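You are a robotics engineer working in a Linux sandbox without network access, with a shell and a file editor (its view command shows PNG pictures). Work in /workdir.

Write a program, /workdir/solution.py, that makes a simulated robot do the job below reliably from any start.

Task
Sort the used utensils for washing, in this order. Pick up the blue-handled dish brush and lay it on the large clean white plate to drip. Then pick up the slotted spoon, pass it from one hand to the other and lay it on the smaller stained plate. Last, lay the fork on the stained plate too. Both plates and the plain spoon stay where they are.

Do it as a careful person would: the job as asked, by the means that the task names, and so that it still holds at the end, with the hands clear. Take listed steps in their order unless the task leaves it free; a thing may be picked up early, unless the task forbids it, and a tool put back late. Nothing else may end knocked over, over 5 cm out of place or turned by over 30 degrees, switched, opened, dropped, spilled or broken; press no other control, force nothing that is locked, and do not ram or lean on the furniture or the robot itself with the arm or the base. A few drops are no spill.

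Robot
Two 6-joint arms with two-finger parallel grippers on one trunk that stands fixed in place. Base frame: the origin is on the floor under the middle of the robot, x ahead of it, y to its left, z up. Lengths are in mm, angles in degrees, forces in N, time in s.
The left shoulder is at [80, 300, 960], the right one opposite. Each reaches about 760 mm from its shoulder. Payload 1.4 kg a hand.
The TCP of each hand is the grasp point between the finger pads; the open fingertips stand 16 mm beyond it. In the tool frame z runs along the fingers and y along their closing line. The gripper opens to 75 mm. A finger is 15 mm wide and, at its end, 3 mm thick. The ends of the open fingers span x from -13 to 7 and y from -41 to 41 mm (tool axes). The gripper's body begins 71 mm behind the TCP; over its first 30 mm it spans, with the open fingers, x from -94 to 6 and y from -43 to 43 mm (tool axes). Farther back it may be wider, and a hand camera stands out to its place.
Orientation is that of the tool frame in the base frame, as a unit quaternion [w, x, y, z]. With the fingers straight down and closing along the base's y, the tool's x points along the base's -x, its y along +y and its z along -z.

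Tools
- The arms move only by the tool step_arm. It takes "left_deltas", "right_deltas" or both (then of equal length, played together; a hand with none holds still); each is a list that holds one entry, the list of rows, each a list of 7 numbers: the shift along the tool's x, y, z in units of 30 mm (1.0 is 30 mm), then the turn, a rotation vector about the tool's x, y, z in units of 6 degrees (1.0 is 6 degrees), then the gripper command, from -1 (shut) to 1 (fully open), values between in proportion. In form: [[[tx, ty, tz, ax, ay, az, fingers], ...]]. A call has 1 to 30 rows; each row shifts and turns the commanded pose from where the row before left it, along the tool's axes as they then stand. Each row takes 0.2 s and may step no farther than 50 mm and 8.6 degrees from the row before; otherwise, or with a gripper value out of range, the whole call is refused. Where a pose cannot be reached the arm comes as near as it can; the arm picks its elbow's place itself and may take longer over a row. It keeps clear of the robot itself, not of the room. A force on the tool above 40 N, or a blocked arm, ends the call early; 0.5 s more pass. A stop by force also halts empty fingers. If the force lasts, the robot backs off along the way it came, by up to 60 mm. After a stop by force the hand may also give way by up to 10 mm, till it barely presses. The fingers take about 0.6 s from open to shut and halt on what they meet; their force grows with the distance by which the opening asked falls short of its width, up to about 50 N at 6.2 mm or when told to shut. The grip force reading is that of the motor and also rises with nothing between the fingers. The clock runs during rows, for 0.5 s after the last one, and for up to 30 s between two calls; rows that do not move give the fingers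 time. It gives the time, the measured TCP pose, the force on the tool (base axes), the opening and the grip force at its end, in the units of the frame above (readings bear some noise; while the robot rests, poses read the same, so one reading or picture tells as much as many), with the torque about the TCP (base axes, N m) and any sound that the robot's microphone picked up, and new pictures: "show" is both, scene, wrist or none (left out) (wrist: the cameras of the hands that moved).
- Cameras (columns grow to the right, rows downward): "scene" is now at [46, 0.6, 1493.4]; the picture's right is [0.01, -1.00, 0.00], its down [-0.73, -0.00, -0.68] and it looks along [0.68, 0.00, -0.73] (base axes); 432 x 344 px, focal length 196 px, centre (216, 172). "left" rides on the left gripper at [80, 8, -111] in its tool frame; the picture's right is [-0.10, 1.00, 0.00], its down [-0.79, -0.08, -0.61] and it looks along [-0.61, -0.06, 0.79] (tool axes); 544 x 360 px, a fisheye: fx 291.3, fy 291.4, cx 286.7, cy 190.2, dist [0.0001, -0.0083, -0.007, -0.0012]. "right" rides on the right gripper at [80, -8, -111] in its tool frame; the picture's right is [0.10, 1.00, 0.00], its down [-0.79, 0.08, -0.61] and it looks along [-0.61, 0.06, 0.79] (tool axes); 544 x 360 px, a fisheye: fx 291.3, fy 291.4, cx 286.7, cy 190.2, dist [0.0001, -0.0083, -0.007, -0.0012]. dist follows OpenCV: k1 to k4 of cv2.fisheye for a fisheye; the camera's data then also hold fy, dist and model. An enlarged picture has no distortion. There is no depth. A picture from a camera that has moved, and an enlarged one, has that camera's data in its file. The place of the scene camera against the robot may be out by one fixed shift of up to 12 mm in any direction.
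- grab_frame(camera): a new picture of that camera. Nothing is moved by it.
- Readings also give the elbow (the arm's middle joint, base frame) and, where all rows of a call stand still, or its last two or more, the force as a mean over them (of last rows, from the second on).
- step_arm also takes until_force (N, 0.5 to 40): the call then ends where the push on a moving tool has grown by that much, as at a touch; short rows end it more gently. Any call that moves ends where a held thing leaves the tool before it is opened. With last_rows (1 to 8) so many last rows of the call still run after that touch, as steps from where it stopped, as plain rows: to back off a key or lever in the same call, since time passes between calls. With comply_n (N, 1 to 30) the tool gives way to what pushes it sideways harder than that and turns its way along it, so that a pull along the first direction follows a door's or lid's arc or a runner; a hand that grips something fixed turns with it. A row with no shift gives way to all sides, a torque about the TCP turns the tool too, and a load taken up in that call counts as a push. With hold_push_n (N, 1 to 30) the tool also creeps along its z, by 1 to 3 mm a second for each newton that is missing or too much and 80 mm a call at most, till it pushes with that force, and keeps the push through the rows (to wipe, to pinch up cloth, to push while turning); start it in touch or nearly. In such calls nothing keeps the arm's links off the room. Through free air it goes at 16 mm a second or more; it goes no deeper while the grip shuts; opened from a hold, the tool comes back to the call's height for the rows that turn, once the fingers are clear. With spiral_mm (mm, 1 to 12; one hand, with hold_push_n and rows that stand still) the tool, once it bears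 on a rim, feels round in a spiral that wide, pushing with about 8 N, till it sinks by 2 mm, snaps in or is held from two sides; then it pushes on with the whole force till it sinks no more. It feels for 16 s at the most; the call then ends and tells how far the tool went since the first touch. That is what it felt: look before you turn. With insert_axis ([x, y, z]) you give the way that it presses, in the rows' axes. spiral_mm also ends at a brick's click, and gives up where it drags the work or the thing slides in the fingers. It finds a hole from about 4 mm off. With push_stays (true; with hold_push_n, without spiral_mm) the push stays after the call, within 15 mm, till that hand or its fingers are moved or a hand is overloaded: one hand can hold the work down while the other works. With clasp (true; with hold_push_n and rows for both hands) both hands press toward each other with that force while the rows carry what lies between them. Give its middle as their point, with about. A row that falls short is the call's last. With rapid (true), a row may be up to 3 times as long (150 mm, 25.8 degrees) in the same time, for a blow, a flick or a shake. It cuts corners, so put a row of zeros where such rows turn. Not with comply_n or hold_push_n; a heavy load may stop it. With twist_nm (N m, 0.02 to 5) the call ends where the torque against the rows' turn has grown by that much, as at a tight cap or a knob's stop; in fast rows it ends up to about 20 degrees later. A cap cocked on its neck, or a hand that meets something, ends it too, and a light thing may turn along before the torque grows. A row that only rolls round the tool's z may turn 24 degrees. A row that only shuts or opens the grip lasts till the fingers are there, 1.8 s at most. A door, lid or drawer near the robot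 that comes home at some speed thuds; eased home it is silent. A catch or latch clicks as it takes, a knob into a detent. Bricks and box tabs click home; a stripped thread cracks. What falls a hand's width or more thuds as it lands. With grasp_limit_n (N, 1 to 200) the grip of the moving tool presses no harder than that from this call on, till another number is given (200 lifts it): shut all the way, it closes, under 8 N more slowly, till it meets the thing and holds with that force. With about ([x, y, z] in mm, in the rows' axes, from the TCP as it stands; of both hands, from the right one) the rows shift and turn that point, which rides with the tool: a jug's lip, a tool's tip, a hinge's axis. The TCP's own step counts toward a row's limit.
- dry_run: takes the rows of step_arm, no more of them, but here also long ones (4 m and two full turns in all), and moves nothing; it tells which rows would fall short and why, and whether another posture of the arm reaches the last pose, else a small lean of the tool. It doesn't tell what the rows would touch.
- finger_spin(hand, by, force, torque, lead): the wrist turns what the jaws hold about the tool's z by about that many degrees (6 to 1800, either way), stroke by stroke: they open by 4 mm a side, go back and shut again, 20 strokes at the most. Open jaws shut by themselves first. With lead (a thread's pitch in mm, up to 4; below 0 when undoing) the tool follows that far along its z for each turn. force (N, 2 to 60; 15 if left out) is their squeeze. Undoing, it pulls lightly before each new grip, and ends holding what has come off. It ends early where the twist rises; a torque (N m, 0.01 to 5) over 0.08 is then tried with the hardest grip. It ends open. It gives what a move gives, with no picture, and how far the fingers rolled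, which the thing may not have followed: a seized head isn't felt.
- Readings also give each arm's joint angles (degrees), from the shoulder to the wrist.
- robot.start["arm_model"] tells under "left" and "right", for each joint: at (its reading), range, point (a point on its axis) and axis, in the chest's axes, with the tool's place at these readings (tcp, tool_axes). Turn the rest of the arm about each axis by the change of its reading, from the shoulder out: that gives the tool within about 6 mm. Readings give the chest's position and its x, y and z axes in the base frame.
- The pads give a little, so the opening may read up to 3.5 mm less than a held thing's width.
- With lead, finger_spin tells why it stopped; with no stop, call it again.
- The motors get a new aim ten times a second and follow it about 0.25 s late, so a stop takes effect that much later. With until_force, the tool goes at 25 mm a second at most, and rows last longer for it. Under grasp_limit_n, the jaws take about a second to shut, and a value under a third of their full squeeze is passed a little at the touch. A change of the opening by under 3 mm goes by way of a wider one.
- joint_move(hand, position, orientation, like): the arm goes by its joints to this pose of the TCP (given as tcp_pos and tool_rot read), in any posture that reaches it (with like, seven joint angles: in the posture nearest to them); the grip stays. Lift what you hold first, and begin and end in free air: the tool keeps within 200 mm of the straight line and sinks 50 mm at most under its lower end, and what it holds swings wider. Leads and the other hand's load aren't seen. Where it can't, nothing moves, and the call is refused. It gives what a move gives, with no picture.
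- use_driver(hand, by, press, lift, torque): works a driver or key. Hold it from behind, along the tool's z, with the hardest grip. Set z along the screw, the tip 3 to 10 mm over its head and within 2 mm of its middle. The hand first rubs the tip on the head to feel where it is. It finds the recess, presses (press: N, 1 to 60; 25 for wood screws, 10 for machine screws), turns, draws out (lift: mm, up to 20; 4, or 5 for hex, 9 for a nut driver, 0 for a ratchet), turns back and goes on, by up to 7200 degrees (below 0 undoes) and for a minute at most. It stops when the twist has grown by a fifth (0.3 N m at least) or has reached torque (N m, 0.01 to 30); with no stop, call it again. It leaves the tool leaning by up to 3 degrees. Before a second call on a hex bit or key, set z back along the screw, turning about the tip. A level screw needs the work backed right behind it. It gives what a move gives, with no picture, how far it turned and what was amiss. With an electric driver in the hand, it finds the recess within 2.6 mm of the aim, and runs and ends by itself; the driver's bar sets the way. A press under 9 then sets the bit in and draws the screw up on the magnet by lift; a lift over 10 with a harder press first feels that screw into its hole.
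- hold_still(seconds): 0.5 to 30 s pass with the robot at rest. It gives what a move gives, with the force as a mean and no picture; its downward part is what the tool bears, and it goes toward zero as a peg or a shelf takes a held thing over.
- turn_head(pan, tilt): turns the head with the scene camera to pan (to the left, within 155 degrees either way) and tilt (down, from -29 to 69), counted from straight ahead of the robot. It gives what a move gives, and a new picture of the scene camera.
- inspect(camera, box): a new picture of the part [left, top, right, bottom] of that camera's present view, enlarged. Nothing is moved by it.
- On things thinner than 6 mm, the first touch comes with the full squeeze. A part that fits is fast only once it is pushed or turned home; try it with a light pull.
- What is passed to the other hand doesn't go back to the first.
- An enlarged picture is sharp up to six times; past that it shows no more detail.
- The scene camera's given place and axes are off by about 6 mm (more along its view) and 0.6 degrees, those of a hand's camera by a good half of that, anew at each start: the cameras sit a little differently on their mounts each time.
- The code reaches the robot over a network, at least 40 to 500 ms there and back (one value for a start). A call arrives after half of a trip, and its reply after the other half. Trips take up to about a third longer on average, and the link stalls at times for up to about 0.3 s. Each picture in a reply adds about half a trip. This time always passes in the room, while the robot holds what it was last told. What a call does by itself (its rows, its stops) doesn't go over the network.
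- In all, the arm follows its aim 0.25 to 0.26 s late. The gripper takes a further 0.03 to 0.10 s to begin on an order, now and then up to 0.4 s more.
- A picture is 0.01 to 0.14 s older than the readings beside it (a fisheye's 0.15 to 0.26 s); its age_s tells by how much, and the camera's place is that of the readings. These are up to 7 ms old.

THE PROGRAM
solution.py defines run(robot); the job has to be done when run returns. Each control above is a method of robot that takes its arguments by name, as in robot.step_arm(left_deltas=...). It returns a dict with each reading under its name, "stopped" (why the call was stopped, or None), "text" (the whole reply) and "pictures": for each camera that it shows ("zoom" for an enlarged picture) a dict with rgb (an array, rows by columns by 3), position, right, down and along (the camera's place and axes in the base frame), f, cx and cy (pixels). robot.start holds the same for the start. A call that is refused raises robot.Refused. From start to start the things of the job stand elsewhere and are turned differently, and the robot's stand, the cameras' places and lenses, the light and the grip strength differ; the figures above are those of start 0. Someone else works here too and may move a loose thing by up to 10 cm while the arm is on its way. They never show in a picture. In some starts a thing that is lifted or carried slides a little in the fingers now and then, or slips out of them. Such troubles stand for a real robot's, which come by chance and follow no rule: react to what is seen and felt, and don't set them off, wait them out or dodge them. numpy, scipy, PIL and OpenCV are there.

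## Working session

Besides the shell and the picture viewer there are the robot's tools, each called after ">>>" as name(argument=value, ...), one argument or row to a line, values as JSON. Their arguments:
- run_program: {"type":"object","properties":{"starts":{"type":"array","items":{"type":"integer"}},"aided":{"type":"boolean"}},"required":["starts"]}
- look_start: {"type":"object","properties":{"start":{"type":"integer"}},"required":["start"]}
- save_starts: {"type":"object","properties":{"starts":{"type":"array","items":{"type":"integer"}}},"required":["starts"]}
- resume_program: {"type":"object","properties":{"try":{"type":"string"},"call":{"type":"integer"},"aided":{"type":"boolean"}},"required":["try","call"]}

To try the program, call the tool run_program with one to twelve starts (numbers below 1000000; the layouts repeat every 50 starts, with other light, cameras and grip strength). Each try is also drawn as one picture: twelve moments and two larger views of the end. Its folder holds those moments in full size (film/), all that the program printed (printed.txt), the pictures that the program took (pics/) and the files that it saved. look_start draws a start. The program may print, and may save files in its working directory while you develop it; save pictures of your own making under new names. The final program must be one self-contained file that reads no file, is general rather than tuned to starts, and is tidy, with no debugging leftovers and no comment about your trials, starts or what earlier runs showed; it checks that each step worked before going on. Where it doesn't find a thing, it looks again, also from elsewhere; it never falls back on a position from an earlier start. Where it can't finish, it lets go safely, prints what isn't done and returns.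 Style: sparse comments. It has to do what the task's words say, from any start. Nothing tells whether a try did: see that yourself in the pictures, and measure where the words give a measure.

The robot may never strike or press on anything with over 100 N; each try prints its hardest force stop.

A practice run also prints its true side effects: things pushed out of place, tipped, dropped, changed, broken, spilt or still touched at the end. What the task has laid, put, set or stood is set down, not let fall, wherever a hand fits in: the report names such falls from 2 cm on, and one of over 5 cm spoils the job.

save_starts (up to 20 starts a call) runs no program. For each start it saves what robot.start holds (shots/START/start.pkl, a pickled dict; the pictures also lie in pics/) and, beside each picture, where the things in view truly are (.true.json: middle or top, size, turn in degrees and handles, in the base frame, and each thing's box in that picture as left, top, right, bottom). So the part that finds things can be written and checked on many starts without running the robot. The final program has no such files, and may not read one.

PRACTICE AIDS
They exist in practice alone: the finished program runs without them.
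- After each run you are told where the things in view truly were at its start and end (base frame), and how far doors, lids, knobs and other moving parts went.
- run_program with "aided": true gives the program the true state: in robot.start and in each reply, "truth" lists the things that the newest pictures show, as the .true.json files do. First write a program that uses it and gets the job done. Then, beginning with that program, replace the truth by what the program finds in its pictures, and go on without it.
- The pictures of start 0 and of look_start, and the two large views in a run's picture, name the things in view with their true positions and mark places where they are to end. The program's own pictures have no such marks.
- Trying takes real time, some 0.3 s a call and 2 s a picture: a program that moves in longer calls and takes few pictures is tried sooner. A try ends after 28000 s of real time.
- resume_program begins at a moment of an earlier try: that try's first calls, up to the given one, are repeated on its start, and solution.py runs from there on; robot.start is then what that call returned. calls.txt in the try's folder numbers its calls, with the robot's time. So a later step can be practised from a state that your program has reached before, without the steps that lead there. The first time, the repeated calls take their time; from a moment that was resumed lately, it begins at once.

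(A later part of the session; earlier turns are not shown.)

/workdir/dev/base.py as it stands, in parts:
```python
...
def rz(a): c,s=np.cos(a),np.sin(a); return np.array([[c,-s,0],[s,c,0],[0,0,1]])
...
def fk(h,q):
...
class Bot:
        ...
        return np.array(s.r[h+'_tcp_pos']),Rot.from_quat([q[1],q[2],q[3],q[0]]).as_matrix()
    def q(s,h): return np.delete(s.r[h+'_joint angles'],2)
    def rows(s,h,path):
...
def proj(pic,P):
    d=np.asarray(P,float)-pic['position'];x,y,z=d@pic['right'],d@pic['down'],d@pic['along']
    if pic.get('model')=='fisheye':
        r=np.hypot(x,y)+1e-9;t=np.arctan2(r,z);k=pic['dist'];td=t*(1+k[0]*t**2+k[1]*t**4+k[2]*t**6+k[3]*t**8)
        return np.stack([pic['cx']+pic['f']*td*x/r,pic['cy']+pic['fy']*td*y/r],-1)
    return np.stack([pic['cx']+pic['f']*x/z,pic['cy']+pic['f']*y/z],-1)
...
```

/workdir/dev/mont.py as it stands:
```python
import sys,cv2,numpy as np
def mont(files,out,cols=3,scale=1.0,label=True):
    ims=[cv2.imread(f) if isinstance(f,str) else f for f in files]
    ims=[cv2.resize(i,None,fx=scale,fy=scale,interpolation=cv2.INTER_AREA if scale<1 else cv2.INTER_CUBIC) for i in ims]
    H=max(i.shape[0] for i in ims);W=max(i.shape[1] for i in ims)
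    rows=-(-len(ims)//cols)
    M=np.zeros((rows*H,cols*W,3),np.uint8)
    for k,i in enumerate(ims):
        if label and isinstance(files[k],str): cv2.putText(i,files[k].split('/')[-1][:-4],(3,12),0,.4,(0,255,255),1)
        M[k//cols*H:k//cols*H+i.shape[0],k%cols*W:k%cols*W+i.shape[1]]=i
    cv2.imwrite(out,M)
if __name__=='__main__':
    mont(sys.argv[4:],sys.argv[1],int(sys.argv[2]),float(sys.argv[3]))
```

>>> run_program(
  starts=[0,1,2],
  aided=true,
)

```text
start 0: the program ran to its end; ended at 76 s after 41 calls; force stops 0; side effects: none; picture: runs/005_start0/film.png
truly, at the start (base frame, mm): dish brush middle [533.0, -226.0, 888.0], turned 11.0 degrees; dinner plate middle [525.0, -449.0, 880.0], turned -10.0 degrees; slotted spoon middle [553.0, -51.0, 878.0], turned 151.0 degrees; used plate middle [518.0, 196.0, 878.0], turned -2.0 degrees; fork middle [562.0, 431.0, 878.0], turned 78.0 degrees; top bench drawer unit drawer middle [568.0, 200.0, 744.0], slid to 0.0 (shut 0.0, open 475.0)
truly, at the end (base frame, mm): dish brush middle [533.0, -226.0, 888.0], turned 11.0 degrees; dinner plate middle [525.0, -449.0, 880.0], turned -10.0 degrees; slotted spoon middle [553.0, -51.0, 878.0], turned 151.0 degrees; used plate middle [518.0, 196.0, 878.0], turned -2.0 degrees; fork middle [562.0, 431.0, 878.0], turned 78.0 degrees; top bench drawer unit drawer middle [568.0, 200.0, 744.0], slid to 0.0 (shut 0.0, open 475.0); second bench drawer unit drawer middle [568.0, 200.0, 609.0], slid to 0.0 (shut 0.0, open 475.0)
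truly, parts that move: top bench drawer unit drawer slides from 0 (shut) to 475 (open) mm: 0 at the start, 0 to 0 on the way, 0 at the end; second bench drawer unit drawer slides from 0 (shut) to 475 (open) mm: 0 at the start, 0 to 0 on the way, 0 at the end
right err [-4.5 -0.6 -1.5] [-0.1  0.4 -0.4] q [-15.9   2.9  89.6  78.3  87.5 -15.4] F [-3.6, -0.1, -3.5]
right err [0.5 0.6 2. ] [ 0.4 -0.   0.3] q [-0.1 11.5 79.9 68.5 89.5 -0.2] F [-4.5, -0.4, -1.4]
right err [ 1.5 -1.3  3.4] [-0.5 -0.1 -0.6] q [12.7 18.8 72.6 58.8 87.1 -6.1] F [-1.3, -1.7, -0.5]
right err [0.6 2.8 3.9] [ 0.7 -0.9  0.8] q [25.2 24.3 74.1 45.7 92.3  3.8] F [6.6, 2.5, 3.9]
right err [-0.8 -2.6 -3.5] [-0.1  0.4 -0.1] q [ 32.7  45.   47.   76.4 112.   60.4] F [-8.9, -7.2, -2.3]
right err [ 1.4  3.8 -9.2] [-1.2  0.8  0. ] q [ 23.   38.5  49.5  85.3  84.8 -36.8] F [8.8, 3.5, 4.0]
right err [0.1 0.5 1.1] [ 0.9 -0.1  0.4] q [ 5.1 27.7 68.7 79.1 98.  64.4] F [8.9, 1.1, 3.0]
right err [-3.2 -1.1  0.2] [-0.5  0.2 -0.5] q [ 0.  27.5 64.6 78.  90.6  0.4] F [5.6, 0.9, 1.7]
right err [ 1.3 -3.6  9. ] [ 0.2 -0.9 -0.6] q [ 20.   42.7  44.3  72.8  48.7 -62.1] F [-12.6, -3.1, -4.4]
right err [ 2.1  3.1 -7.8] [-0.3  0.4  0.6] q [ 18.5  24.8  72.2  55.4  34.7 -57.2] F [8.6, 0.8, 2.8]
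right err [-2.2  0.6  9.1] [ 0.6 -0.7 -0.1] q [ 11.   25.1 100.8 -39.   11.2  92.2] F [1.7, 0.0, 1.8]
right err [ 3.2 -2.3 -4.7] [-0.2  0.9  0.1] q [ 13.1   9.7 123.2 -42.2  13.  -89.9] F [5.3, 0.9, -0.2]
right err [-4.9  1.7  0.9] [-0.1 -0.7 -0.3] q [ 12.6  12.5 107.9 -29.9  12.9  -1.1] F [-6.3, -1.4, -1.4]
right err [ 3.1  1.5 -6.1] [0.4 1.2 0.5] q [-15.4   4.9  88.5  78.1  87.1 -15.6] F [-0.7, 0.7, -1.7]
left err [-2.5 -1.   1. ] [-0.2  0.4 -0.2] q [ 0.1 12.  78.7 79.7 89.7 -0.1] F [-5.9, -0.5, -4.0]
left err [ 2.7 -0.1  4.2] [ 0.  -0.7  0. ] q [ 0.  15.  82.1 62.2 90.   0. ] F [-2.2, -0.1, 0.8]
left err [-2.6  3.8 -4.1] [0.3 0.7 0.8] q [12.3 18.1 75.2 57.7 86.6 -6.1] F [-2.9, 1.8, -0.3]
left err [ 3.6  0.2 -0.5] [ 0.1 -0.8 -0.1] q [ 19.6  26.7  66.6  70.6  77.5 -38.9] F [-7.4, 3.0, -3.3]
left err [ 0.8 -4.4  2.6] [-0.3 -0.2 -1.1] q [-8.4 28.  68.  77.5 97.4 50. ] F [0.3, -0.2, 0.2]
unreachable (500, 420, 960) None
left err [ 2.3  5.  -2.2] [0.5 0.9 1.3] q [ 19.9  44.1  44.1  73.   48.8 -61.4] F [-8.5, 3.3, -4.0]

start 1: the program ran to its end; ended at 56 s after 41 calls; force stops 0; side effects: none; picture: runs/005_start1/film.png
truly, at the start (base frame, mm): dish brush middle [616.0, -130.0, 888.0], turned 0.0 degrees; dinner plate middle [555.0, -356.0, 880.0], turned -17.0 degrees; slotted spoon middle [636.0, -40.0, 878.0], turned 0.0 degrees; used plate middle [487.0, 211.0, 878.0], turned 79.0 degrees; fork middle [523.0, 461.0, 878.0], turned 134.0 degrees; top bench drawer unit drawer middle [568.0, 200.0, 744.0], slid to 0.0 (shut 0.0, open 475.0)
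truly, at the end (base frame, mm): dish brush middle [616.0, -130.0, 888.0], turned 0.0 degrees; dinner plate middle [555.0, -356.0, 880.0], turned -17.0 degrees; slotted spoon middle [636.0, -40.0, 878.0], turned 0.0 degrees; used plate middle [487.0, 211.0, 878.0], turned 79.0 degrees; fork middle [523.0, 461.0, 878.0], turned 134.0 degrees; top bench drawer unit drawer middle [568.0, 200.0, 744.0], slid to 0.0 (shut 0.0, open 475.0); second bench drawer unit drawer middle [568.0, 200.0, 609.0], slid to 0.0 (shut 0.0, open 475.0)
truly, parts that move: top bench drawer unit drawer slides from 0 (shut) to 475 (open) mm: 0 at the start, 0 to 0 on the way, 0 at the end; second bench drawer unit drawer slides from 0 (shut) to 475 (open) mm: 0 at the start, 0 to 0 on the way, 0 at the end
right err [-3.3 -0.5  0.4] [-0.2  0.2  0.2] q [-15.8   3.1  89.   78.6  87.6 -15.9] F [-0.2, -0.7, 0.6]
right err [ 2.  -0.1 -0.4] [ 0.6 -0.  -0.2] q [-0.3 11.9 80.  68.1 89.5  0.2] F [-8.5, -1.4, -5.4]
right err [-1.7 -1.6  1. ] [-0.2  0.1 -0.6] q [12.6 18.1 74.1 58.2 86.8 -6. ] F [-7.3, -2.1, -4.2]
right err [0.5 0.1 2.9] [-0.1 -0.4  0.8] q [25.  24.6 73.7 46.5 92.6  3.3] F [-2.5, -1.6, 0.6]
right err [ 1.4  1.  -0.7] [ 0.6  0.1 -0. ] q [ 32.8  45.6  45.1  77.  111.5  60.5] F [-6.7, -4.5, -2.4]
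right err [-0.8  1.6 -8.1] [-1.4  1.  -0.3] q [ 22.8  38.   50.1  85.4  84.9 -36.6] F [-3.1, -0.9, -3.6]
right err [0.2 2.4 1.4] [ 0.8 -0.2  1. ] q [ 5.4 27.9 68.3 79.3 98.3 64.1] F [8.1, 1.9, 2.8]
right err [-1.8 -1.5  2.2] [-0.3 -0.1 -0.8] q [-0.1 27.7 64.1 78.1 90.5  0.7] F [-0.7, 0.6, 0.0]
right err [ 1.7 -2.9  6.4] [-0.  -1.  -0.8] q [ 20.2  42.5  45.2  71.8  49.1 -61.7] F [-12.2, -3.6, -5.2]
right err [ 1.9  3.2 -6. ] [-0.5  0.6  0.9] q [ 18.5  25.5  70.5  57.4  34.5 -57.9] F [6.9, 1.0, 3.2]
right err [-0.9 -0.5  4.1] [ 0.9 -0.7 -0.2] q [ 10.9  26.  101.5 -42.1  11.1  93.9] F [1.1, 1.8, 2.2]
right err [ 2.7 -2.7 -3.3] [-0.2  1.1 -0.1] q [ 13.1   9.3 123.3 -41.7  13.2 -89.7] F [3.4, -0.2, -0.4]
right err [-6.   2.7  2.5] [-0.1 -0.9  0.3] q [ 12.7  12.6 107.4 -29.5  12.4  -1.4] F [-4.7, -0.6, -2.4]
right err [ 2.8 -1.  -6. ] [ 0.4  0.9 -0.2] q [-15.8   4.8  88.6  77.9  87.2 -15.3] F [2.9, 1.2, 0.2]
left err [-2.2 -0.2 -0.9] [ 0.1  0.2 -0.2] q [ 0.1 12.  79.2 79.2 90.1 -0.1] F [2.2, 1.1, 1.8]
left err [0.9 0.  4. ] [-0.  -0.7  0.1] q [ 0.  14.6 82.6 62.1 90.   0.1] F [-0.6, -1.3, 1.3]
left err [-3.2  1.3 -3. ] [0.1 1.  0.4] q [12.5 18.3 74.5 58.2 86.4 -6.1] F [-8.1, 2.4, -4.6]
left err [5.8 1.8 2.3] [-0.1 -0.8  0.4] q [ 19.2  27.1  65.3  71.3  77.3 -38.7] F [-8.3, 3.1, -4.7]
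left err [ 3.5 -3.8  0.1] [-0.1 -0.5 -1.2] q [-8.4 28.1 68.3 76.6 97.5 50. ] F [-3.3, -1.0, -0.9]
unreachable (500, 420, 960) None
left err [-1.9  3.6 -1.5] [0.4 1.  0.9] q [ 20.1  43.1  45.7  72.5  48.7 -61.5] F [-11.6, 2.7, -5.3]

start 2: the program ran to its end; ended at 60 s after 41 calls; force stops 0; side effects: none; picture: runs/005_start2/film.png
truly, at the start (base frame, mm): dish brush middle [626.0, -130.0, 888.0], turned 0.0 degrees; dinner plate middle [563.0, -374.0, 880.0], turned -48.0 degrees; slotted spoon middle [574.0, 27.0, 878.0], turned 167.0 degrees; used plate middle [540.0, 199.0, 878.0], turned 83.0 degrees; fork middle [507.0, 354.0, 878.0], turned -179.0 degrees; top bench drawer unit drawer middle [568.0, 200.0, 744.0], slid to 0.0 (shut 0.0, open 475.0)
truly, at the end (base frame, mm): dish brush middle [626.0, -130.0, 888.0], turned 0.0 degrees; dinner plate middle [563.0, -374.0, 880.0], turned -48.0 degrees; slotted spoon middle [574.0, 27.0, 878.0], turned 167.0 degrees; used plate middle [540.0, 199.0, 878.0], turned 83.0 degrees; fork middle [507.0, 354.0, 878.0], turned -179.0 degrees; top bench drawer unit drawer middle [568.0, 200.0, 744.0], slid to 0.0 (shut 0.0, open 475.0); second bench drawer unit drawer middle [568.0, 200.0, 609.0], slid to 0.0 (shut 0.0, open 475.0)
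truly, parts that move: top bench drawer unit drawer slides from 0 (shut) to 475 (open) mm: 0 at the start, 0 to 0 on the way, 0 at the end; second bench drawer unit drawer slides from 0 (shut) to 475 (open) mm: 0 at the start, 0 to 0 on the way, 0 at the end
right err [-3.7 -1.6 -0.4] [-0.1  0.5 -0. ] q [-16.1   3.2  89.1  78.6  87.4 -15.9] F [-2.9, -0.8, -0.6]
right err [1.1 0.7 2.4] [ 0.5 -0.   0.1] q [-0.1 11.7 79.6 68.6 89.5  0. ] F [-1.0, -1.6, -0.2]
right err [-1.1 -1.8 -1.3] [-0.8  0.  -0.8] q [12.8 17.9 74.9 57.5 87.4 -5.9] F [-5.8, -1.4, -3.7]
right err [-0.4  1.7  3.6] [ 0.6 -0.2  0.9] q [25.  24.5 73.6 46.6 91.9  3.5] F [-0.4, -0.8, 1.0]
right err [ 2.6 -0.1  0.3] [ 0.3 -0.2 -0.1] q [ 32.7  45.7  45.   77.  111.9  60.4] F [-7.5, -6.9, -3.9]
right err [ 2.3  2.8 -8.1] [-1.1  0.5 -0.1] q [ 22.8  38.   49.9  84.8  84.9 -36.7] F [3.7, 2.1, 0.5]
right err [-1.3  1.5  2.2] [0.9 0.2 0.6] q [ 5.2 27.7 68.4 79.7 98.1 64.3] F [2.7, 0.2, 0.5]
right err [-2.3 -1.9  1.6] [-0.7 -0.2 -1. ] q [ 0.  27.5 64.4 77.9 90.9  0.9] F [0.2, 1.5, -0.2]
right err [-1.2 -3.2  7.3] [-0.  -0.6 -0.5] q [ 20.2  42.4  45.2  72.6  48.8 -62.1] F [3.1, -0.8, 1.6]
right err [ 2.4  2.8 -8.7] [-0.1  0.3  0.8] q [ 18.4  25.   72.1  55.6  34.4 -57.7] F [7.2, 2.5, 2.3]
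right err [-2.  -0.2 10.6] [ 0.8 -1.1  0. ] q [ 11.   25.3 100.7 -40.3  11.   93.1] F [0.1, 0.8, 2.4]
right err [ 2.7 -2.4 -7.8] [-0.2  1.4  0.1] q [ 13.1   9.9 123.5 -42.4  13.  -89.6] F [5.2, 0.4, -1.0]
right err [-5.   1.8  1.8] [-0.2 -0.9 -0.3] q [ 12.6  12.4 107.5 -28.9  12.8  -1.8] F [-3.9, -0.7, -0.8]
right err [ 3.9  0.6 -4.7] [0.6 1.1 0.3] q [-15.5   5.1  88.   78.4  87.  -15.6] F [1.7, 0.2, -0.9]
left err [-4.2 -1.4  0.7] [-0.2  0.2 -0.1] q [ 0.1 11.4 79.5 79.3 89.8  0. ] F [-3.9, 0.5, -2.8]
left err [3.1 0.8 3.6] [ 0.2 -0.6 -0.1] q [-0.1 15.3 81.8 62.4 90.1 -0.1] F [-2.6, -0.2, 0.4]
left err [-2.2  2.8 -4.3] [0.2 0.6 0.7] q [12.3 18.1 75.2 57.5 86.5 -6.1] F [0.2, 0.5, 1.1]
left err [3.3 0.1 1.7] [-0.1 -0.7  0.1] q [ 19.6  26.7  66.   71.1  77.3 -38.6] F [0.5, 0.5, 0.0]
left err [ 3.3 -3.4  0.3] [-0.2 -0.1 -0.8] q [-8.5 28.6 67.6 77.4 97.5 50.3] F [3.7, 1.1, 2.2]
unreachable (500, 420, 960) None
left err [0.5 4.6 0.3] [0.2 0.6 0.7] q [ 19.9  43.5  44.6  73.   48.6 -62. ] F [-4.1, 0.3, -0.4]
```

```bash
cd /workdir; ls runs/005_start0; cat > dev/ov.py <<'E'
import sys;sys.path.insert(0,'dev')
from base import *
from mont import mont
L=pickle.load(open(sys.argv[1]+'/log.pkl','rb'))
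T={}
for e in L:
    for t in e['truth'] or []: T[t['name']]=t
ims=[]
for e in L:
    im=e['pic']['rgb'][...,::-1].copy()
    if 'zoom' not in e['tag']:
        for n,t in T.items():
            c=np.array(t['centre'])
            if 'plate' in n:
                a=np.linspace(0,6.3,60);r=t['size'][0]/2-1
                P=np.c_[c[0]+r*np.cos(a),c[1]+r*np.sin(a),0*a+t['foot_top_z'][1]]
            elif 'size' in t:
                P=c+np.linspace(-.5,.5,15)[:,None]*t['size'][0]*rz(np.radians(t['yaw']))[:,0]
            else: continue
            for u,v in proj(e['pic'],P): cv2.circle(im,(int(round(u)),int(round(v))),1,(0,0,255),-1)
    ims.append(im)
mont([ims[i] for i in eval(sys.argv[2])],'dev/v.png',3,float(sys.argv[3]))
E
python3 dev/ov.py runs/005_start0 'range(12)' 1
```

```text
calls.txt
film
film.png
log.pkl
pics
printed.txt
solution.py
```

View /workdir/dev/v.png

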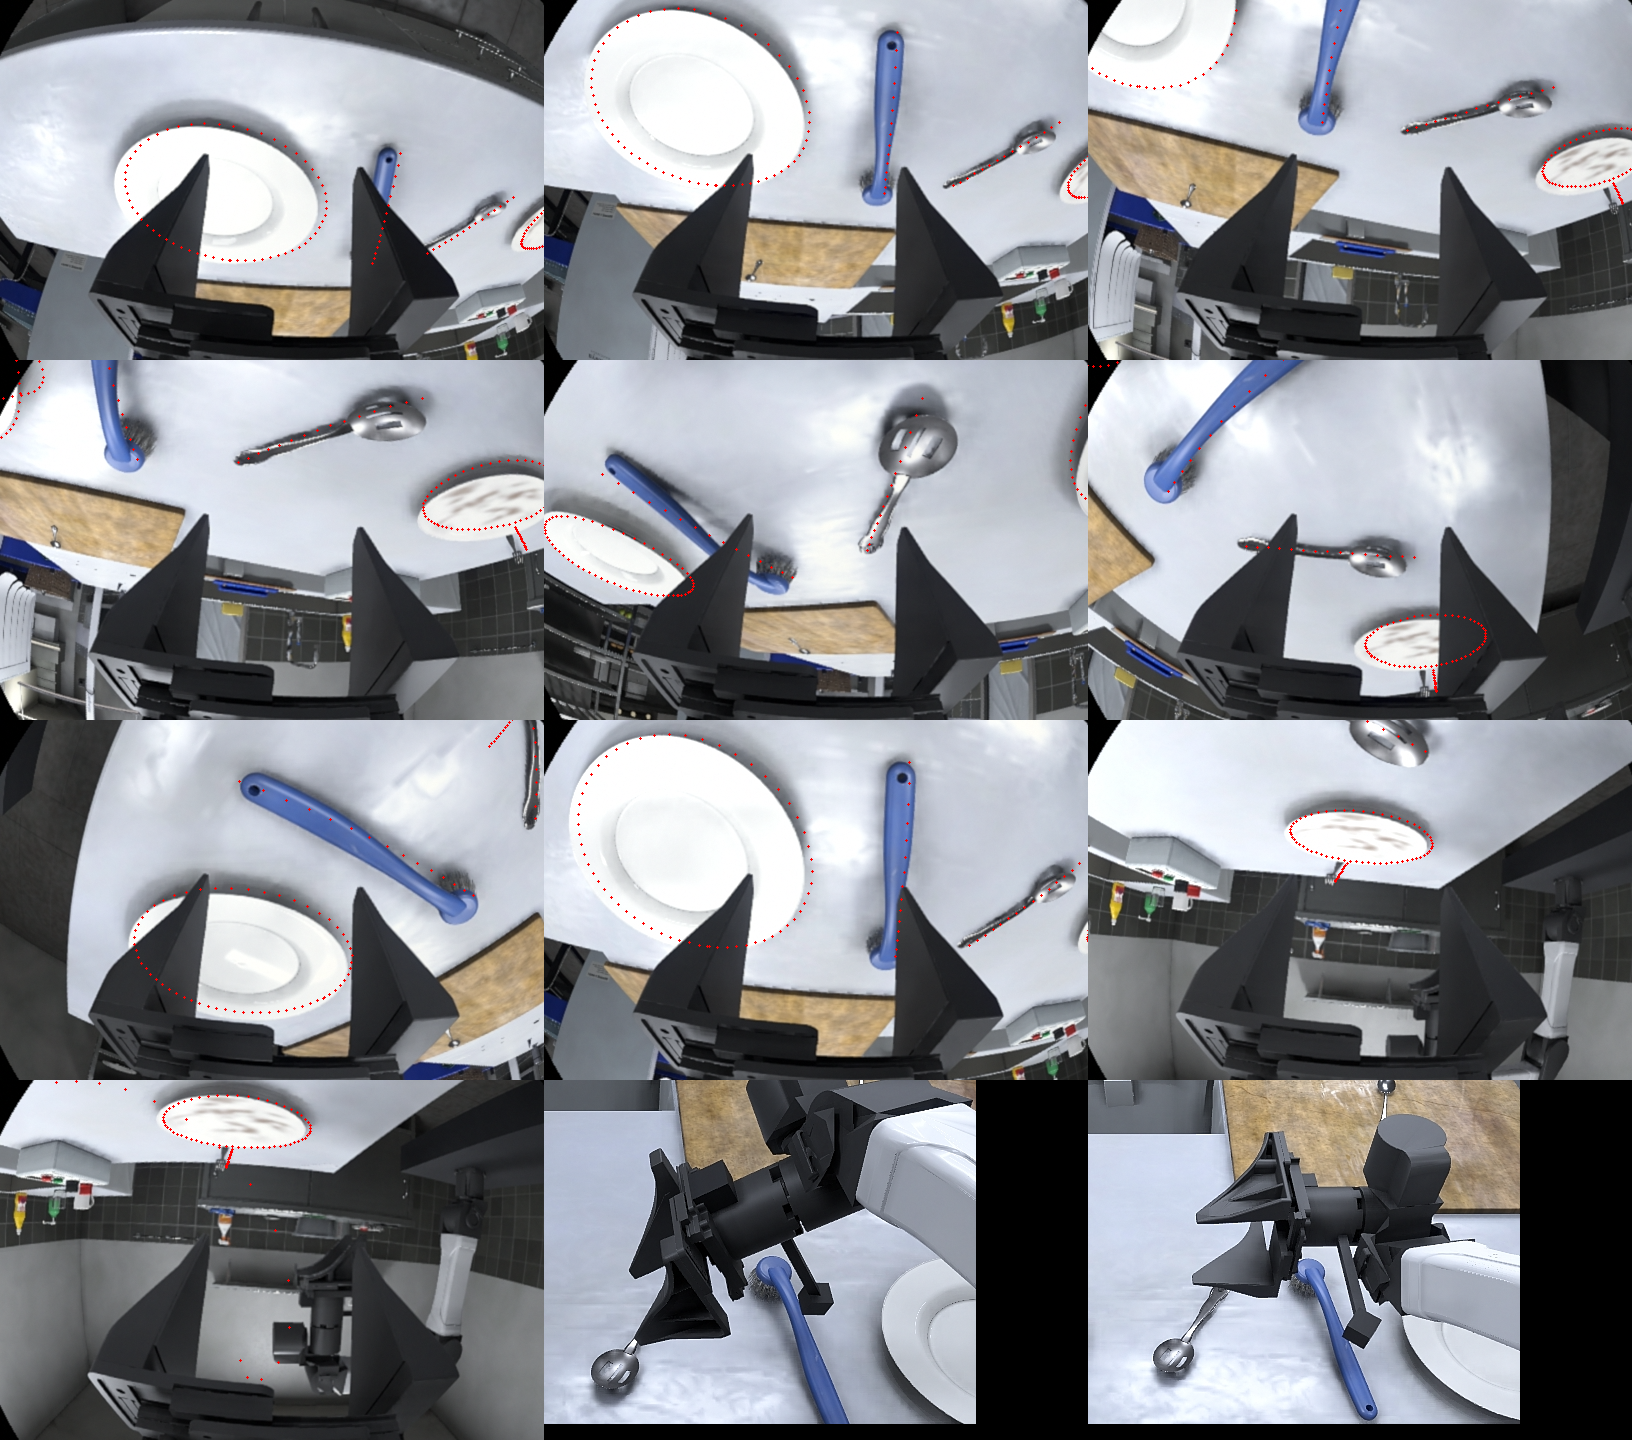

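```bash
cd /workdir; python3 dev/ov.py runs/005_start0 '[10,11,12,13]' 1.4; cp dev/v.png dev/v1.png;  python3 dev/ov.py runs/005_start1 '[0,1,3,4,5,7,14,16,17,18,19,8]' 1
```

```text
(no output)
```

View /workdir/dev/v1.png

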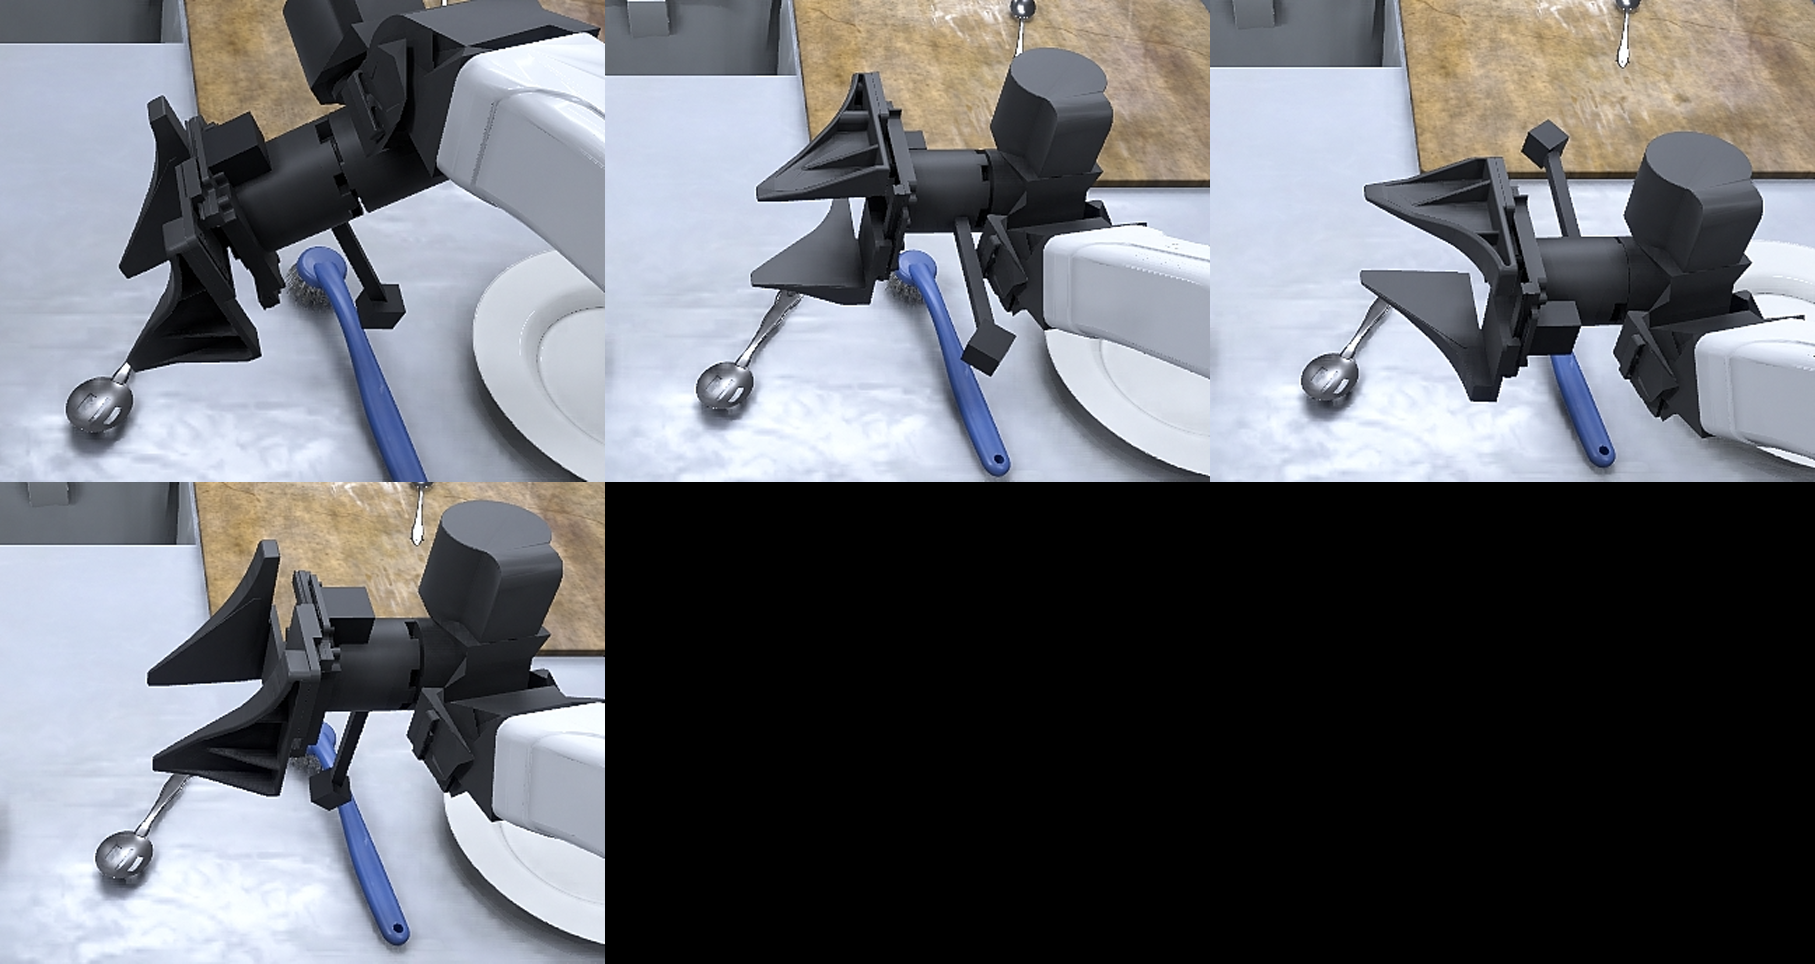

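View /workdir/dev/v.png

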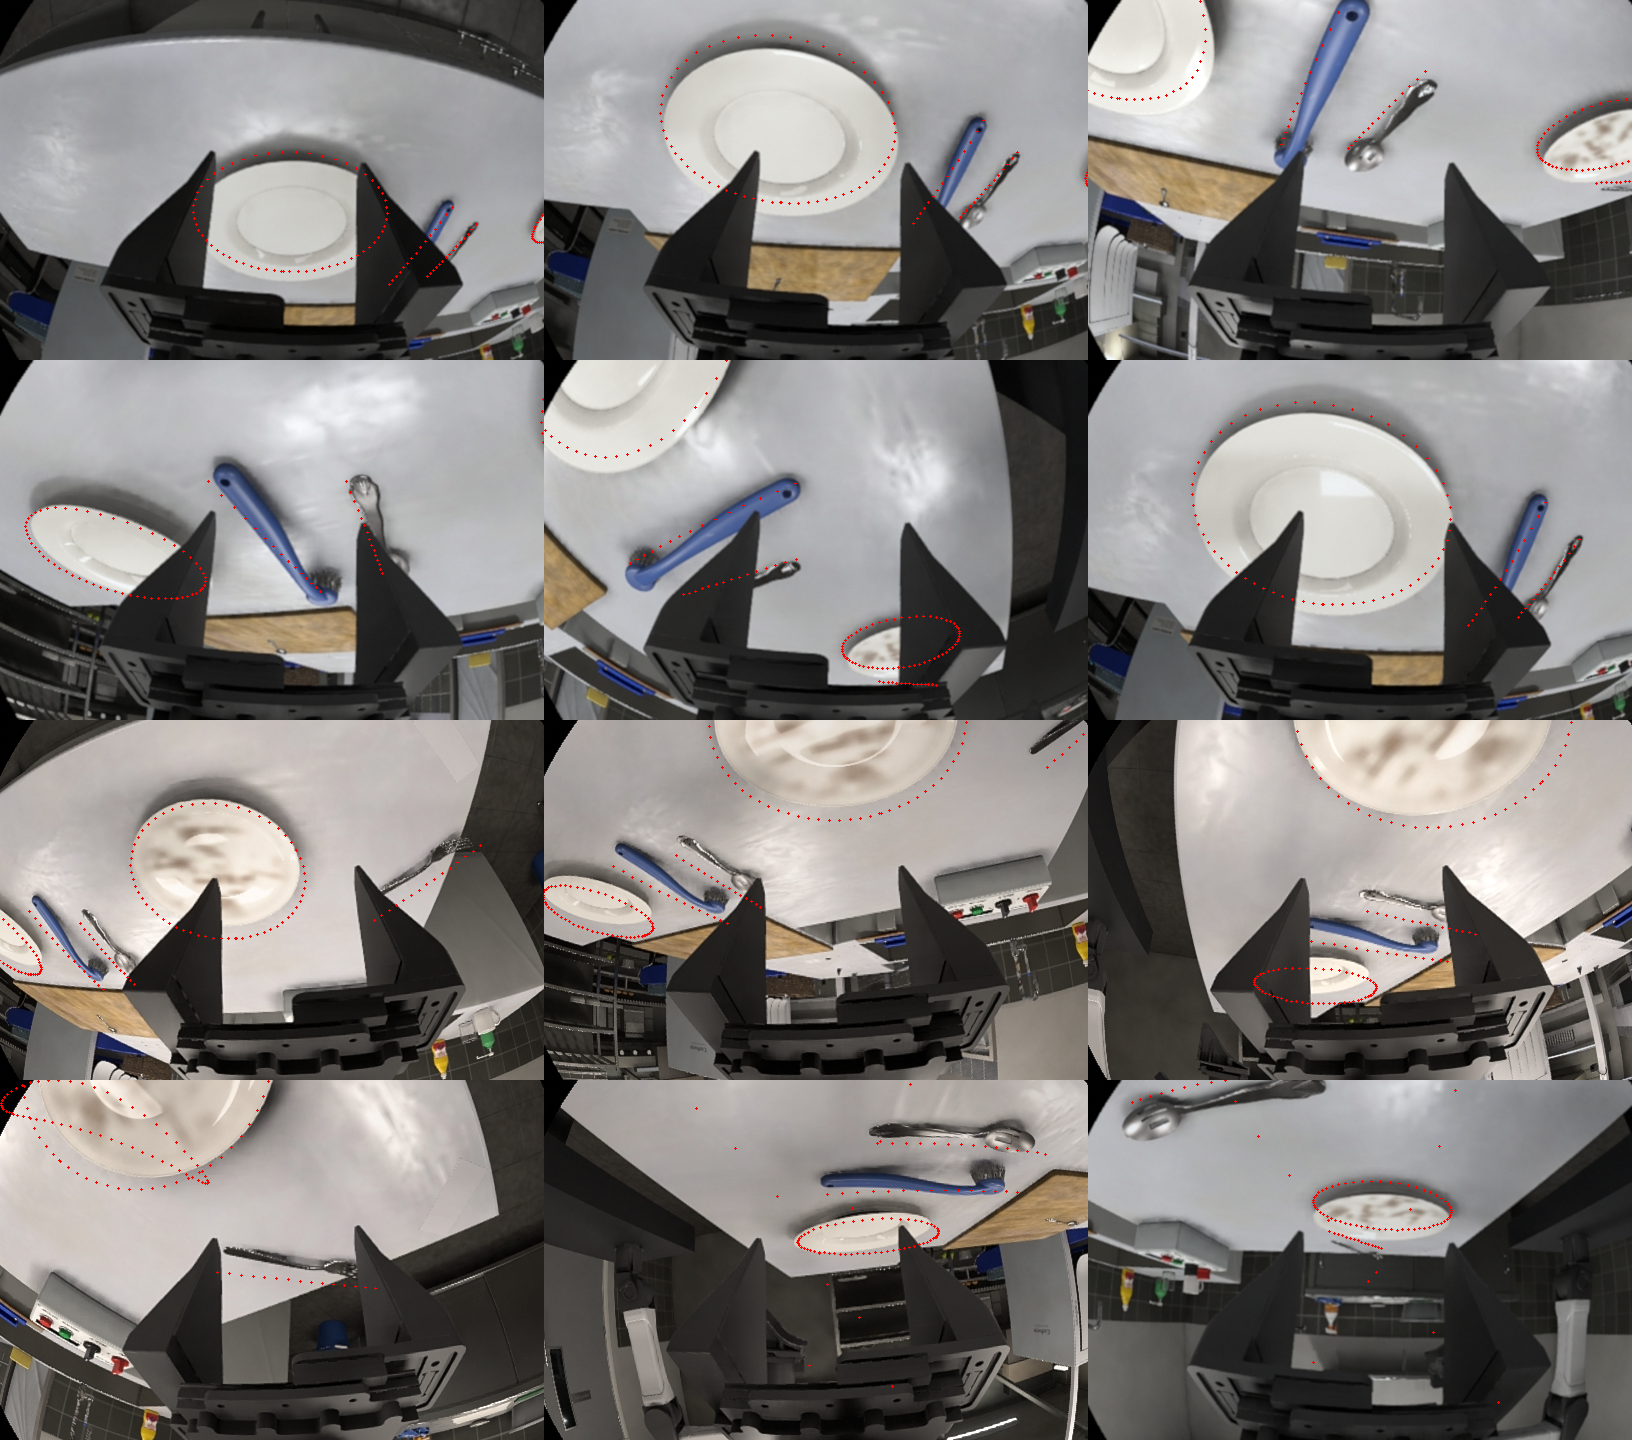

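```bash
cd /workdir; cat > dev/fit0.py <<'E'
import sys;sys.path.insert(0,'dev')
from base import *
from mont import mont
from scipy.optimize import least_squares
from scipy.ndimage import map_coordinates,gaussian_filter
np.set_printoptions(precision=2,suppress=True,linewidth=160)
def rim(t,n=90):
    a=np.arange(n)*2*np.pi/n;c=t['centre'];R=rz(np.radians(t['yaw']))
    P=np.c_[t['size'][0]/2*np.cos(a),t['size'][1]/2*np.sin(a),0*a]@R.T+[c[0],c[1],t['foot_top_z'][1]-1.5]
    return P
def corr(e,h,x):
    q=np.delete(e['r'][h+'_joint angles'],2)
    p,R=fk(h,q);pic=e['pic']
    C=R.T@np.c_[pic['right'],pic['down'],pic['along']];c=R.T@(pic['position']-p)
    if len(x)>6: p,R=fk(h,q+x[6:12])
    p=p+R@x[3:6];R=R@Rot.from_rotvec(x[:3],degrees=True).as_matrix()
    C=R@C
    return dict(pic,position=p+R@c,right=C[:,0],down=C[:,1],along=C[:,2])
def edges(e,pic,P,rng):
    g=e.setdefault('g',gaussian_filter(e['pic']['rgb'][...,:2].astype(float).mean(2),.8))
    uv=proj(pic,P);t=np.roll(uv,-1,0)-np.roll(uv,1,0);n=np.c_[t[:,1],-t[:,0]];n/=np.linalg.norm(n,axis=1)[:,None]
    n*=np.sign(((uv-uv.mean(0))*n).sum(1))[:,None]
    s=np.arange(-rng-2,rng+2.1,.5);S=uv[:,None]+s[None,:,None]*n[:,None]
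    v=map_coordinates(g,[S[...,1],S[...,0]],order=1,cval=0)
    d=(v[:,:-4]-v[:,4:]);k=d.argmax(1)
    dd=P-pic['position']
    ok=(v.min(1)>70)&(d.max(1)>6)&(dd@pic['along']>.55*np.linalg.norm(dd,axis=1))
    return P[ok],(uv+s[2:-2][k][:,None]*n)[ok],n[ok]
for run in sys.argv[1:]:
    L=pickle.load(open(run+'/log.pkl','rb'));T={}
    for e in L:
        for t in e['truth'] or []: T[t['name']]=t
    rims=[rim(T[n]) for n in('dinner plate','used plate')]
    for h in('right','left'):
        E=[e for e in L if e['tag']==h]
        best=None
        for a in range(-6,7,2):
          for b in range(-6,7,2):
           for c in range(-4,5,4):
            x=np.array([a,b,c,0,0,0.]);sc=sum(len(edges(e,corr(e,h,x),P[::3],3)[0]) for e in E for P in rims)
            if not best or sc>best[0]:best=(sc,x)
        x=best[1]
        def fit(x,E,sig,rs):
            x0=x*0 if len(E)>1 else x.copy()
            for rng in rs:
                obs=[[edges(e,corr(e,h,x),P,rng) for P in rims] for e in E]
                f=lambda x:np.concatenate([((proj(corr(e,h,x),P)-u)*n).sum(1) for e,o in zip(E,obs) for P,u,n in o]+[(x-x0)/sig])
                x=least_squares(f,x,loss='cauchy',f_scale=1.5).x
            r=f(x)[:-len(x)];return x,np.median(abs(r)) if len(r) else 0,len(r)
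        x,r,n=fit(x,E,np.array([5,5,5,10,10,10]),(12,8,5,4));print(run,h,'const',x,round(r,2),n)
        y,r,n=fit(np.r_[x,np.zeros(6)],E,np.r_[5,5,5,10,10,10,[1]*6],(6,4,3));print('   joint',y,round(r,2),n)
        for e in E:
            z,r,n=fit(x,[e],np.array([1,1,1,3,3,3]),(6,4,3));print('      ',z-x,round(r,2),n)
E
python3 dev/fit0.py runs/005_start0 runs/005_start1 runs/005_start2
```

```text
runs/005_start0 right const [-1.18 -0.63 -2.15  5.96 -0.18  9.51] 1.47 832
   joint [-0.31 -0.52 -2.23  0.5   1.39  1.86 -0.52  1.18 -0.55  1.01 -0.98 -0.07] 0.93 831
       [-0.77  0.35  0.35 -3.15  0.51 -0.05] 0.06 115
       [-0.35  1.01  0.45 -0.91 -1.29 -2.61] 0.09 107
       [ 0.64  1.48  0.53 -0.47  1.22 -6.38] 0.44 85
       [ 0.72  1.44 -0.39 -2.18  0.82 -2.14] 0.07 67
       [ 1.62  1.72 -0.2  -3.53 -3.74 -2.25] 0.04 68
       [ 0.27  0.93 -0.29 -7.81  1.05 -1.47] 0.02 55
       [ 0.87  2.27  0.26 -3.77 -1.31 -4.89] 0.22 63
       [-0.29  0.79  0.2  -1.17  0.71 -1.92] 0.18 92
       [-0.17  1.14  0.64 -3.12 -0.62 -9.7 ] 0.03 90
       [-0.44  0.77  0.59 -3.55  0.38 -8.5 ] 0.01 90
runs/005_start0 left const [-1.34  0.69 -0.42 -4.57  5.07 -8.23] 1.51 426
   joint [ 0.31 -1.07 -0.67  3.78 -0.83  0.59  1.35 -1.65  1.57 -1.99  3.29  0.03] 0.5 443
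       [-0.64 -4.4   1.03  6.97 -3.03 10.5 ] 0.07 86
       [-0.22 -4.62  1.11  6.84 -3.42  6.97] 0.15 65
       [-1.19 -3.78  0.9   5.31 -5.61  5.29] 0.18 100
       [-2.37 -1.62  1.2   5.07 -6.17  6.67] 0.1 93
       [ 0.49 -2.47  0.33  3.89 -1.16 -0.51] 0.37 35
       [-0.96  0.73  3.06  3.82  0.11  2.42] 0.04 69
runs/005_start1 right const [-0.98  3.42  1.87  2.68 -2.97 -3.1 ] 1.46 613
   joint [ 0.19 -0.09  0.89  0.97  2.61 -5.71 -0.32  1.45  0.52  0.18  0.49  0.05] 1.0 708
       [ 0.33 -0.98  0.02  0.75  4.52  3.69] 0.08 54
       [ 0.97 -1.63 -0.25  3.93  0.59  9.9 ] 0.03 77
       [ 1.3  -1.24 -0.14  6.4  -3.62  6.6 ] 0.09 95
       [ 1.52 -0.09 -0.98  4.61 -5.02  7.99] 0.27 76
       [ 1.94 -2.79 -2.14 -0.7   0.19  0.37] 0.15 51
       [ 0.23 -0.67 -0.01  1.7   2.42  3.95] 0.16 64
       [ 2.03 -2.5  -0.4  -1.28  1.53  7.  ] 0.11 58
       [ 0.95 -1.89 -0.32  1.85  1.87  9.03] 0.01 74
       [-0.64 -1.39  0.81  6.46 -0.15  5.29] 0.01 84
       [-0.32 -1.36  1.36  6.56 -0.5   7.04] 0.04 90
runs/005_start1 left const [ -0.6   -0.94  -0.96   0.69   2.87 -22.34] 1.5 493
   joint [ 0.71 -0.14 -1.6   8.67  2.51 -7.28  0.98 -2.44  0.86 -1.22  1.84  0.04] 0.93 523
       [-0.03 -1.53  0.27  6.82  0.38  5.91] 0.06 110
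       [ 0.18 -1.84  0.35  2.73  0.01  4.3 ] 0.05 94
       [-1.09 -2.82  0.26  5.99 -6.33  1.63] 0.06 116
       [-2.85 -1.55  0.98  0.14 -5.55  8.44] 0.43 92
       [ 0.67  1.3  -0.23 -0.17 -0.55 -1.3 ] 0.47 34
       [-1.96  1.56  3.81  0.9   0.34  2.84] 0.06 76
runs/005_start2 right const [-1.87 -3.6   2.79 -1.26  2.91  3.06] 1.46 601
   joint [-0.26 -0.75  2.19  2.04 -1.6   2.46 -0.38 -0.55  0.18 -1.23 -2.17  0.07] 1.04 707
       [ 0.27  0.01 -0.24 -1.74 -4.07 -1.16] 0.1 42
       [-0.85  0.23  0.04  0.24 -2.83 -1.86] 0.47 107
       [  0.86   1.12   0.08  -0.22   0.33 -10.74] 0.05 96
       [ 0.47  1.1  -0.01  0.21  4.02 -7.93] 0.4 76
       [-1.01  0.26 -1.16  1.67  4.93 -3.83] 0.44 33
       [ 1.8  -0.25 -0.3  -0.95  3.73 -0.9 ] 0.03 75
       [ 0.91  2.7  -0.23  6.21 -0.07 -4.89] 0.41 27
       [ 0.14  0.3  -0.14  0.22  0.37  3.21] 0.05 76
       [ 3.36  0.47 -2.84 -3.24 -0.04 -1.83] 0.22 90
       [ 1.75  0.65 -3.99 -3.92 -0.87 -1.58] 0.09 75
runs/005_start2 left const [ 0.86 -0.51 -3.61  3.38 -0.07 -2.05] 1.45 499
   joint [-0.49  0.13 -2.65  2.39 -2.69 -5.75 -1.21  2.03 -2.38  1.34 -2.    0.12] 0.51 502
       [ 0.51  0.94 -0.22 -4.17 -1.45 -0.57] 0.06 103
       [ 0.46  1.35 -0.26 -4.64 -0.7  -0.83] 0.06 78
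       [-0.09  0.83 -0.28 -1.14  1.12  0.79] 0.47 122
       [ 0.    0.1  -0.76 -1.61  1.58  1.02] 0.08 96
       [-0.68  2.07 -0.96 -2.16 -1.5   0.74] 0.33 31
       [-1.14 -0.31 -0.21 -1.24  0.69 -2.62] 0.03 72
```

```bash
cd /workdir; python3 - <<'E'
s=open('dev/fit0.py').read()
s=s.replace("k=d.argmax(1)\n","k=d.argmax(1).clip(1,d.shape[1]-2);i=np.arange(len(k));a,b,c=d[i,k-1],d[i,k],d[i,k+1];sub=np.clip(.5*(a-c)/(a-2*b+c-1e-9),-1,1)*.5\n").replace("s[2:-2][k][:,None]*n","(s[2:-2][k]+sub)[:,None]*n")
s=s[:s.index("        y,r,n=fit(np.r_[x")]+'''
        y,r,n=fit(np.r_[x,np.zeros(6)],E,np.r_[5,5,5,10,10,10,[1]*6],(6,4,3))
        obs=[];ims=[]
        for e in E:
            z,r,n=fit(y,[e],np.r_[2,2,2,5,5,5,[.01]*6],(8,6,4,3,2));pic=corr(e,h,z);o=[]
            for P in rims:
                P,u,n=edges(e,pic,P,2);ok=abs(((proj(pic,P)-u)*n).sum(1))<.7;o.append((P[ok],u[ok],n[ok]))
            obs.append(o);im=e['pic']['rgb'][...,::-1].copy()
            for P,u,n in o:
                for a in u: cv2.circle(im,tuple(np.round(a).astype(int).tolist()),1,(0,0,255),-1)
            ims.append(im)
        OUT.append((run,h,E,obs));mont(ims,f'dev/v_{run[-1]}{h}.png',4,.8)
pickle.dump(OUT,open('dev/obs.pkl','wb'))
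'''
s=s.replace("for run in sys.argv","OUT=[]\nfor run in sys.argv")
open('dev/fit0.py','w').write(s)
E
python3 dev/fit0.py runs/005_start0 runs/005_start1 runs/005_start2
cat > dev/fit1.py <<'E'
import sys;sys.path.insert(0,'dev');sys.argv=sys.argv[:1]
src=open('dev/fit0.py').read();exec(src[:src.index('OUT=[]')])
for run,h,E,obs in pickle.load(open('dev/obs.pkl','rb')):
    for name,sig in (('const',np.r_[5,5,5,10,10,10]),('joint',np.r_[.5,.5,.5,3,3,3,[2]*6]),('both',np.r_[5,5,5,10,10,10,[2]*6])):
        def per(x): return [np.concatenate([((proj(corr(e,h,x),P)-u)*n).sum(1) for P,u,n in o]) for e,o in zip(E,obs)]
        x=least_squares(lambda x:np.concatenate(per(x)+[3*x/sig]),np.zeros(len(sig))).x
        print(run[-6:],h,name,x,np.array([np.sqrt(np.mean(r**2)) for r in per(x)]))
E
python3 dev/fit1.py
```

```text
runs/005_start0 right const [-1.15 -0.61 -2.17  5.91 -0.09  9.45] 1.36 832
runs/005_start0 left const [-1.33  0.7  -0.41 -4.64  5.07 -8.15] 1.59 427
runs/005_start1 right const [-1.05  3.42  1.82  2.82 -3.48 -3.18] 1.38 614
runs/005_start1 left const [ -0.59  -0.92  -0.95   0.64   2.91 -22.4 ] 1.47 493
runs/005_start2 right const [-1.86 -3.62  2.79 -1.21  2.89  3.18] 1.5 602
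runs/005_start2 left const [ 0.85 -0.52 -3.6   3.39 -0.07 -2.1 ] 1.43 499
start0 right const [-1.02 -0.53 -2.27  5.98 -0.72  8.65] [2.39 2.05 1.63 2.6  4.02 1.21 3.25 1.62 1.27 1.47]
start0 right joint [-0.32 -0.45 -0.2   0.45  2.91  1.52 -0.54  1.12 -0.47  0.93 -0.97 -2.15] [0.87 0.94 1.21 0.68 0.88 0.68 1.08 1.01 1.19 0.97]
start0 right both [-0.35 -0.48 -2.07  0.68  1.53  1.8  -0.55  1.13 -0.53  0.98 -0.96 -0.28] [0.85 0.94 1.21 0.66 0.87 0.69 1.08 1.   1.21 0.97]
start0 left const [-1.04  1.25 -0.22 -6.88  5.59 -7.48] [2.39 2.46 3.18 1.91 1.78 3.83]
start0 left joint [ 0.3  -0.77 -0.05  1.88  0.94 -0.06  1.21 -1.6   1.65 -1.93  2.95  0.55] [1.02 0.89 0.66 0.76 1.47 1.21]
start0 left both [ 0.35 -0.95 -0.55  2.37  0.41  0.    1.26 -1.52  1.49 -1.81  3.08  0.08] [1.01 0.87 0.61 0.75 1.44 1.26]
start1 right const [ 0.88  2.53  1.05  5.37 -0.7  -0.28] [3.23 2.24 3.69 5.21 9.   2.96 5.49 2.52 2.92 4.35]
start1 right joint [-0.2  -0.05  0.01  0.03  0.89 -6.74 -0.5   1.42  0.64  0.25  0.46  0.48] [1.53 1.55 2.19 1.55 2.97 1.19 2.18 1.75 1.21 1.65]
start1 right both [-0.19 -0.04  0.38 -0.14  1.2  -7.37 -0.51  1.43  0.74  0.16  0.43  0.1 ] [1.49 1.54 2.19 1.53 2.96 1.18 2.21 1.73 1.22 1.68]
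start1 left const [ -0.34  -0.2   -1.11  -0.44   4.42 -22.82] [1.71 1.67 2.61 3.04 3.09 4.28]
start1 left joint [ 0.69 -0.01 -0.18  6.89  3.84 -8.49  1.1  -3.14  2.37 -2.41  1.99  1.54] [1.06 0.74 0.93 2.27 1.88 2.16]
start1 left both [  0.7   -0.13  -1.6    6.7    2.96 -11.26   1.17  -3.08   2.83  -2.85   2.06   0.17] [1.24 0.79 0.91 2.16 1.88 2.04]
start2 right const [-3.29 -3.45  2.38 -0.46 -3.83  5.16] [ 4.15  1.36  1.58  2.9  12.64  3.05 11.3   1.8   7.7   9.49]
start2 right joint [-0.66 -0.4   0.23  1.66 -5.06  2.69 -0.49 -0.86  1.08 -2.19 -2.45  2.  ] [2.1  1.84 1.51 1.55 2.28 2.13 2.11 1.4  1.97 1.98]
start2 right both [-0.74 -0.46  2.03  2.08 -4.03  3.21 -0.45 -0.86  0.99 -2.12 -2.39  0.2 ] [2.16 1.81 1.51 1.59 2.23 2.16 2.24 1.37 1.93 1.95]
start2 left const [ 0.54 -0.69 -3.73  3.87 -1.1  -2.81] [1.87 1.77 1.58 1.45 0.62 2.39]
start2 left joint [-0.4   0.18 -0.15  2.49 -0.77 -4.48 -1.23  1.73 -2.1   1.16 -1.94  2.59] [0.39 0.95 0.64 0.62 0.62 0.64]
start2 left both [-0.46  0.18 -2.31  2.02 -2.43 -6.17 -1.21  1.74 -1.77  0.87 -1.98  0.44] [0.37 0.92 0.63 0.63 0.61 0.67]
```

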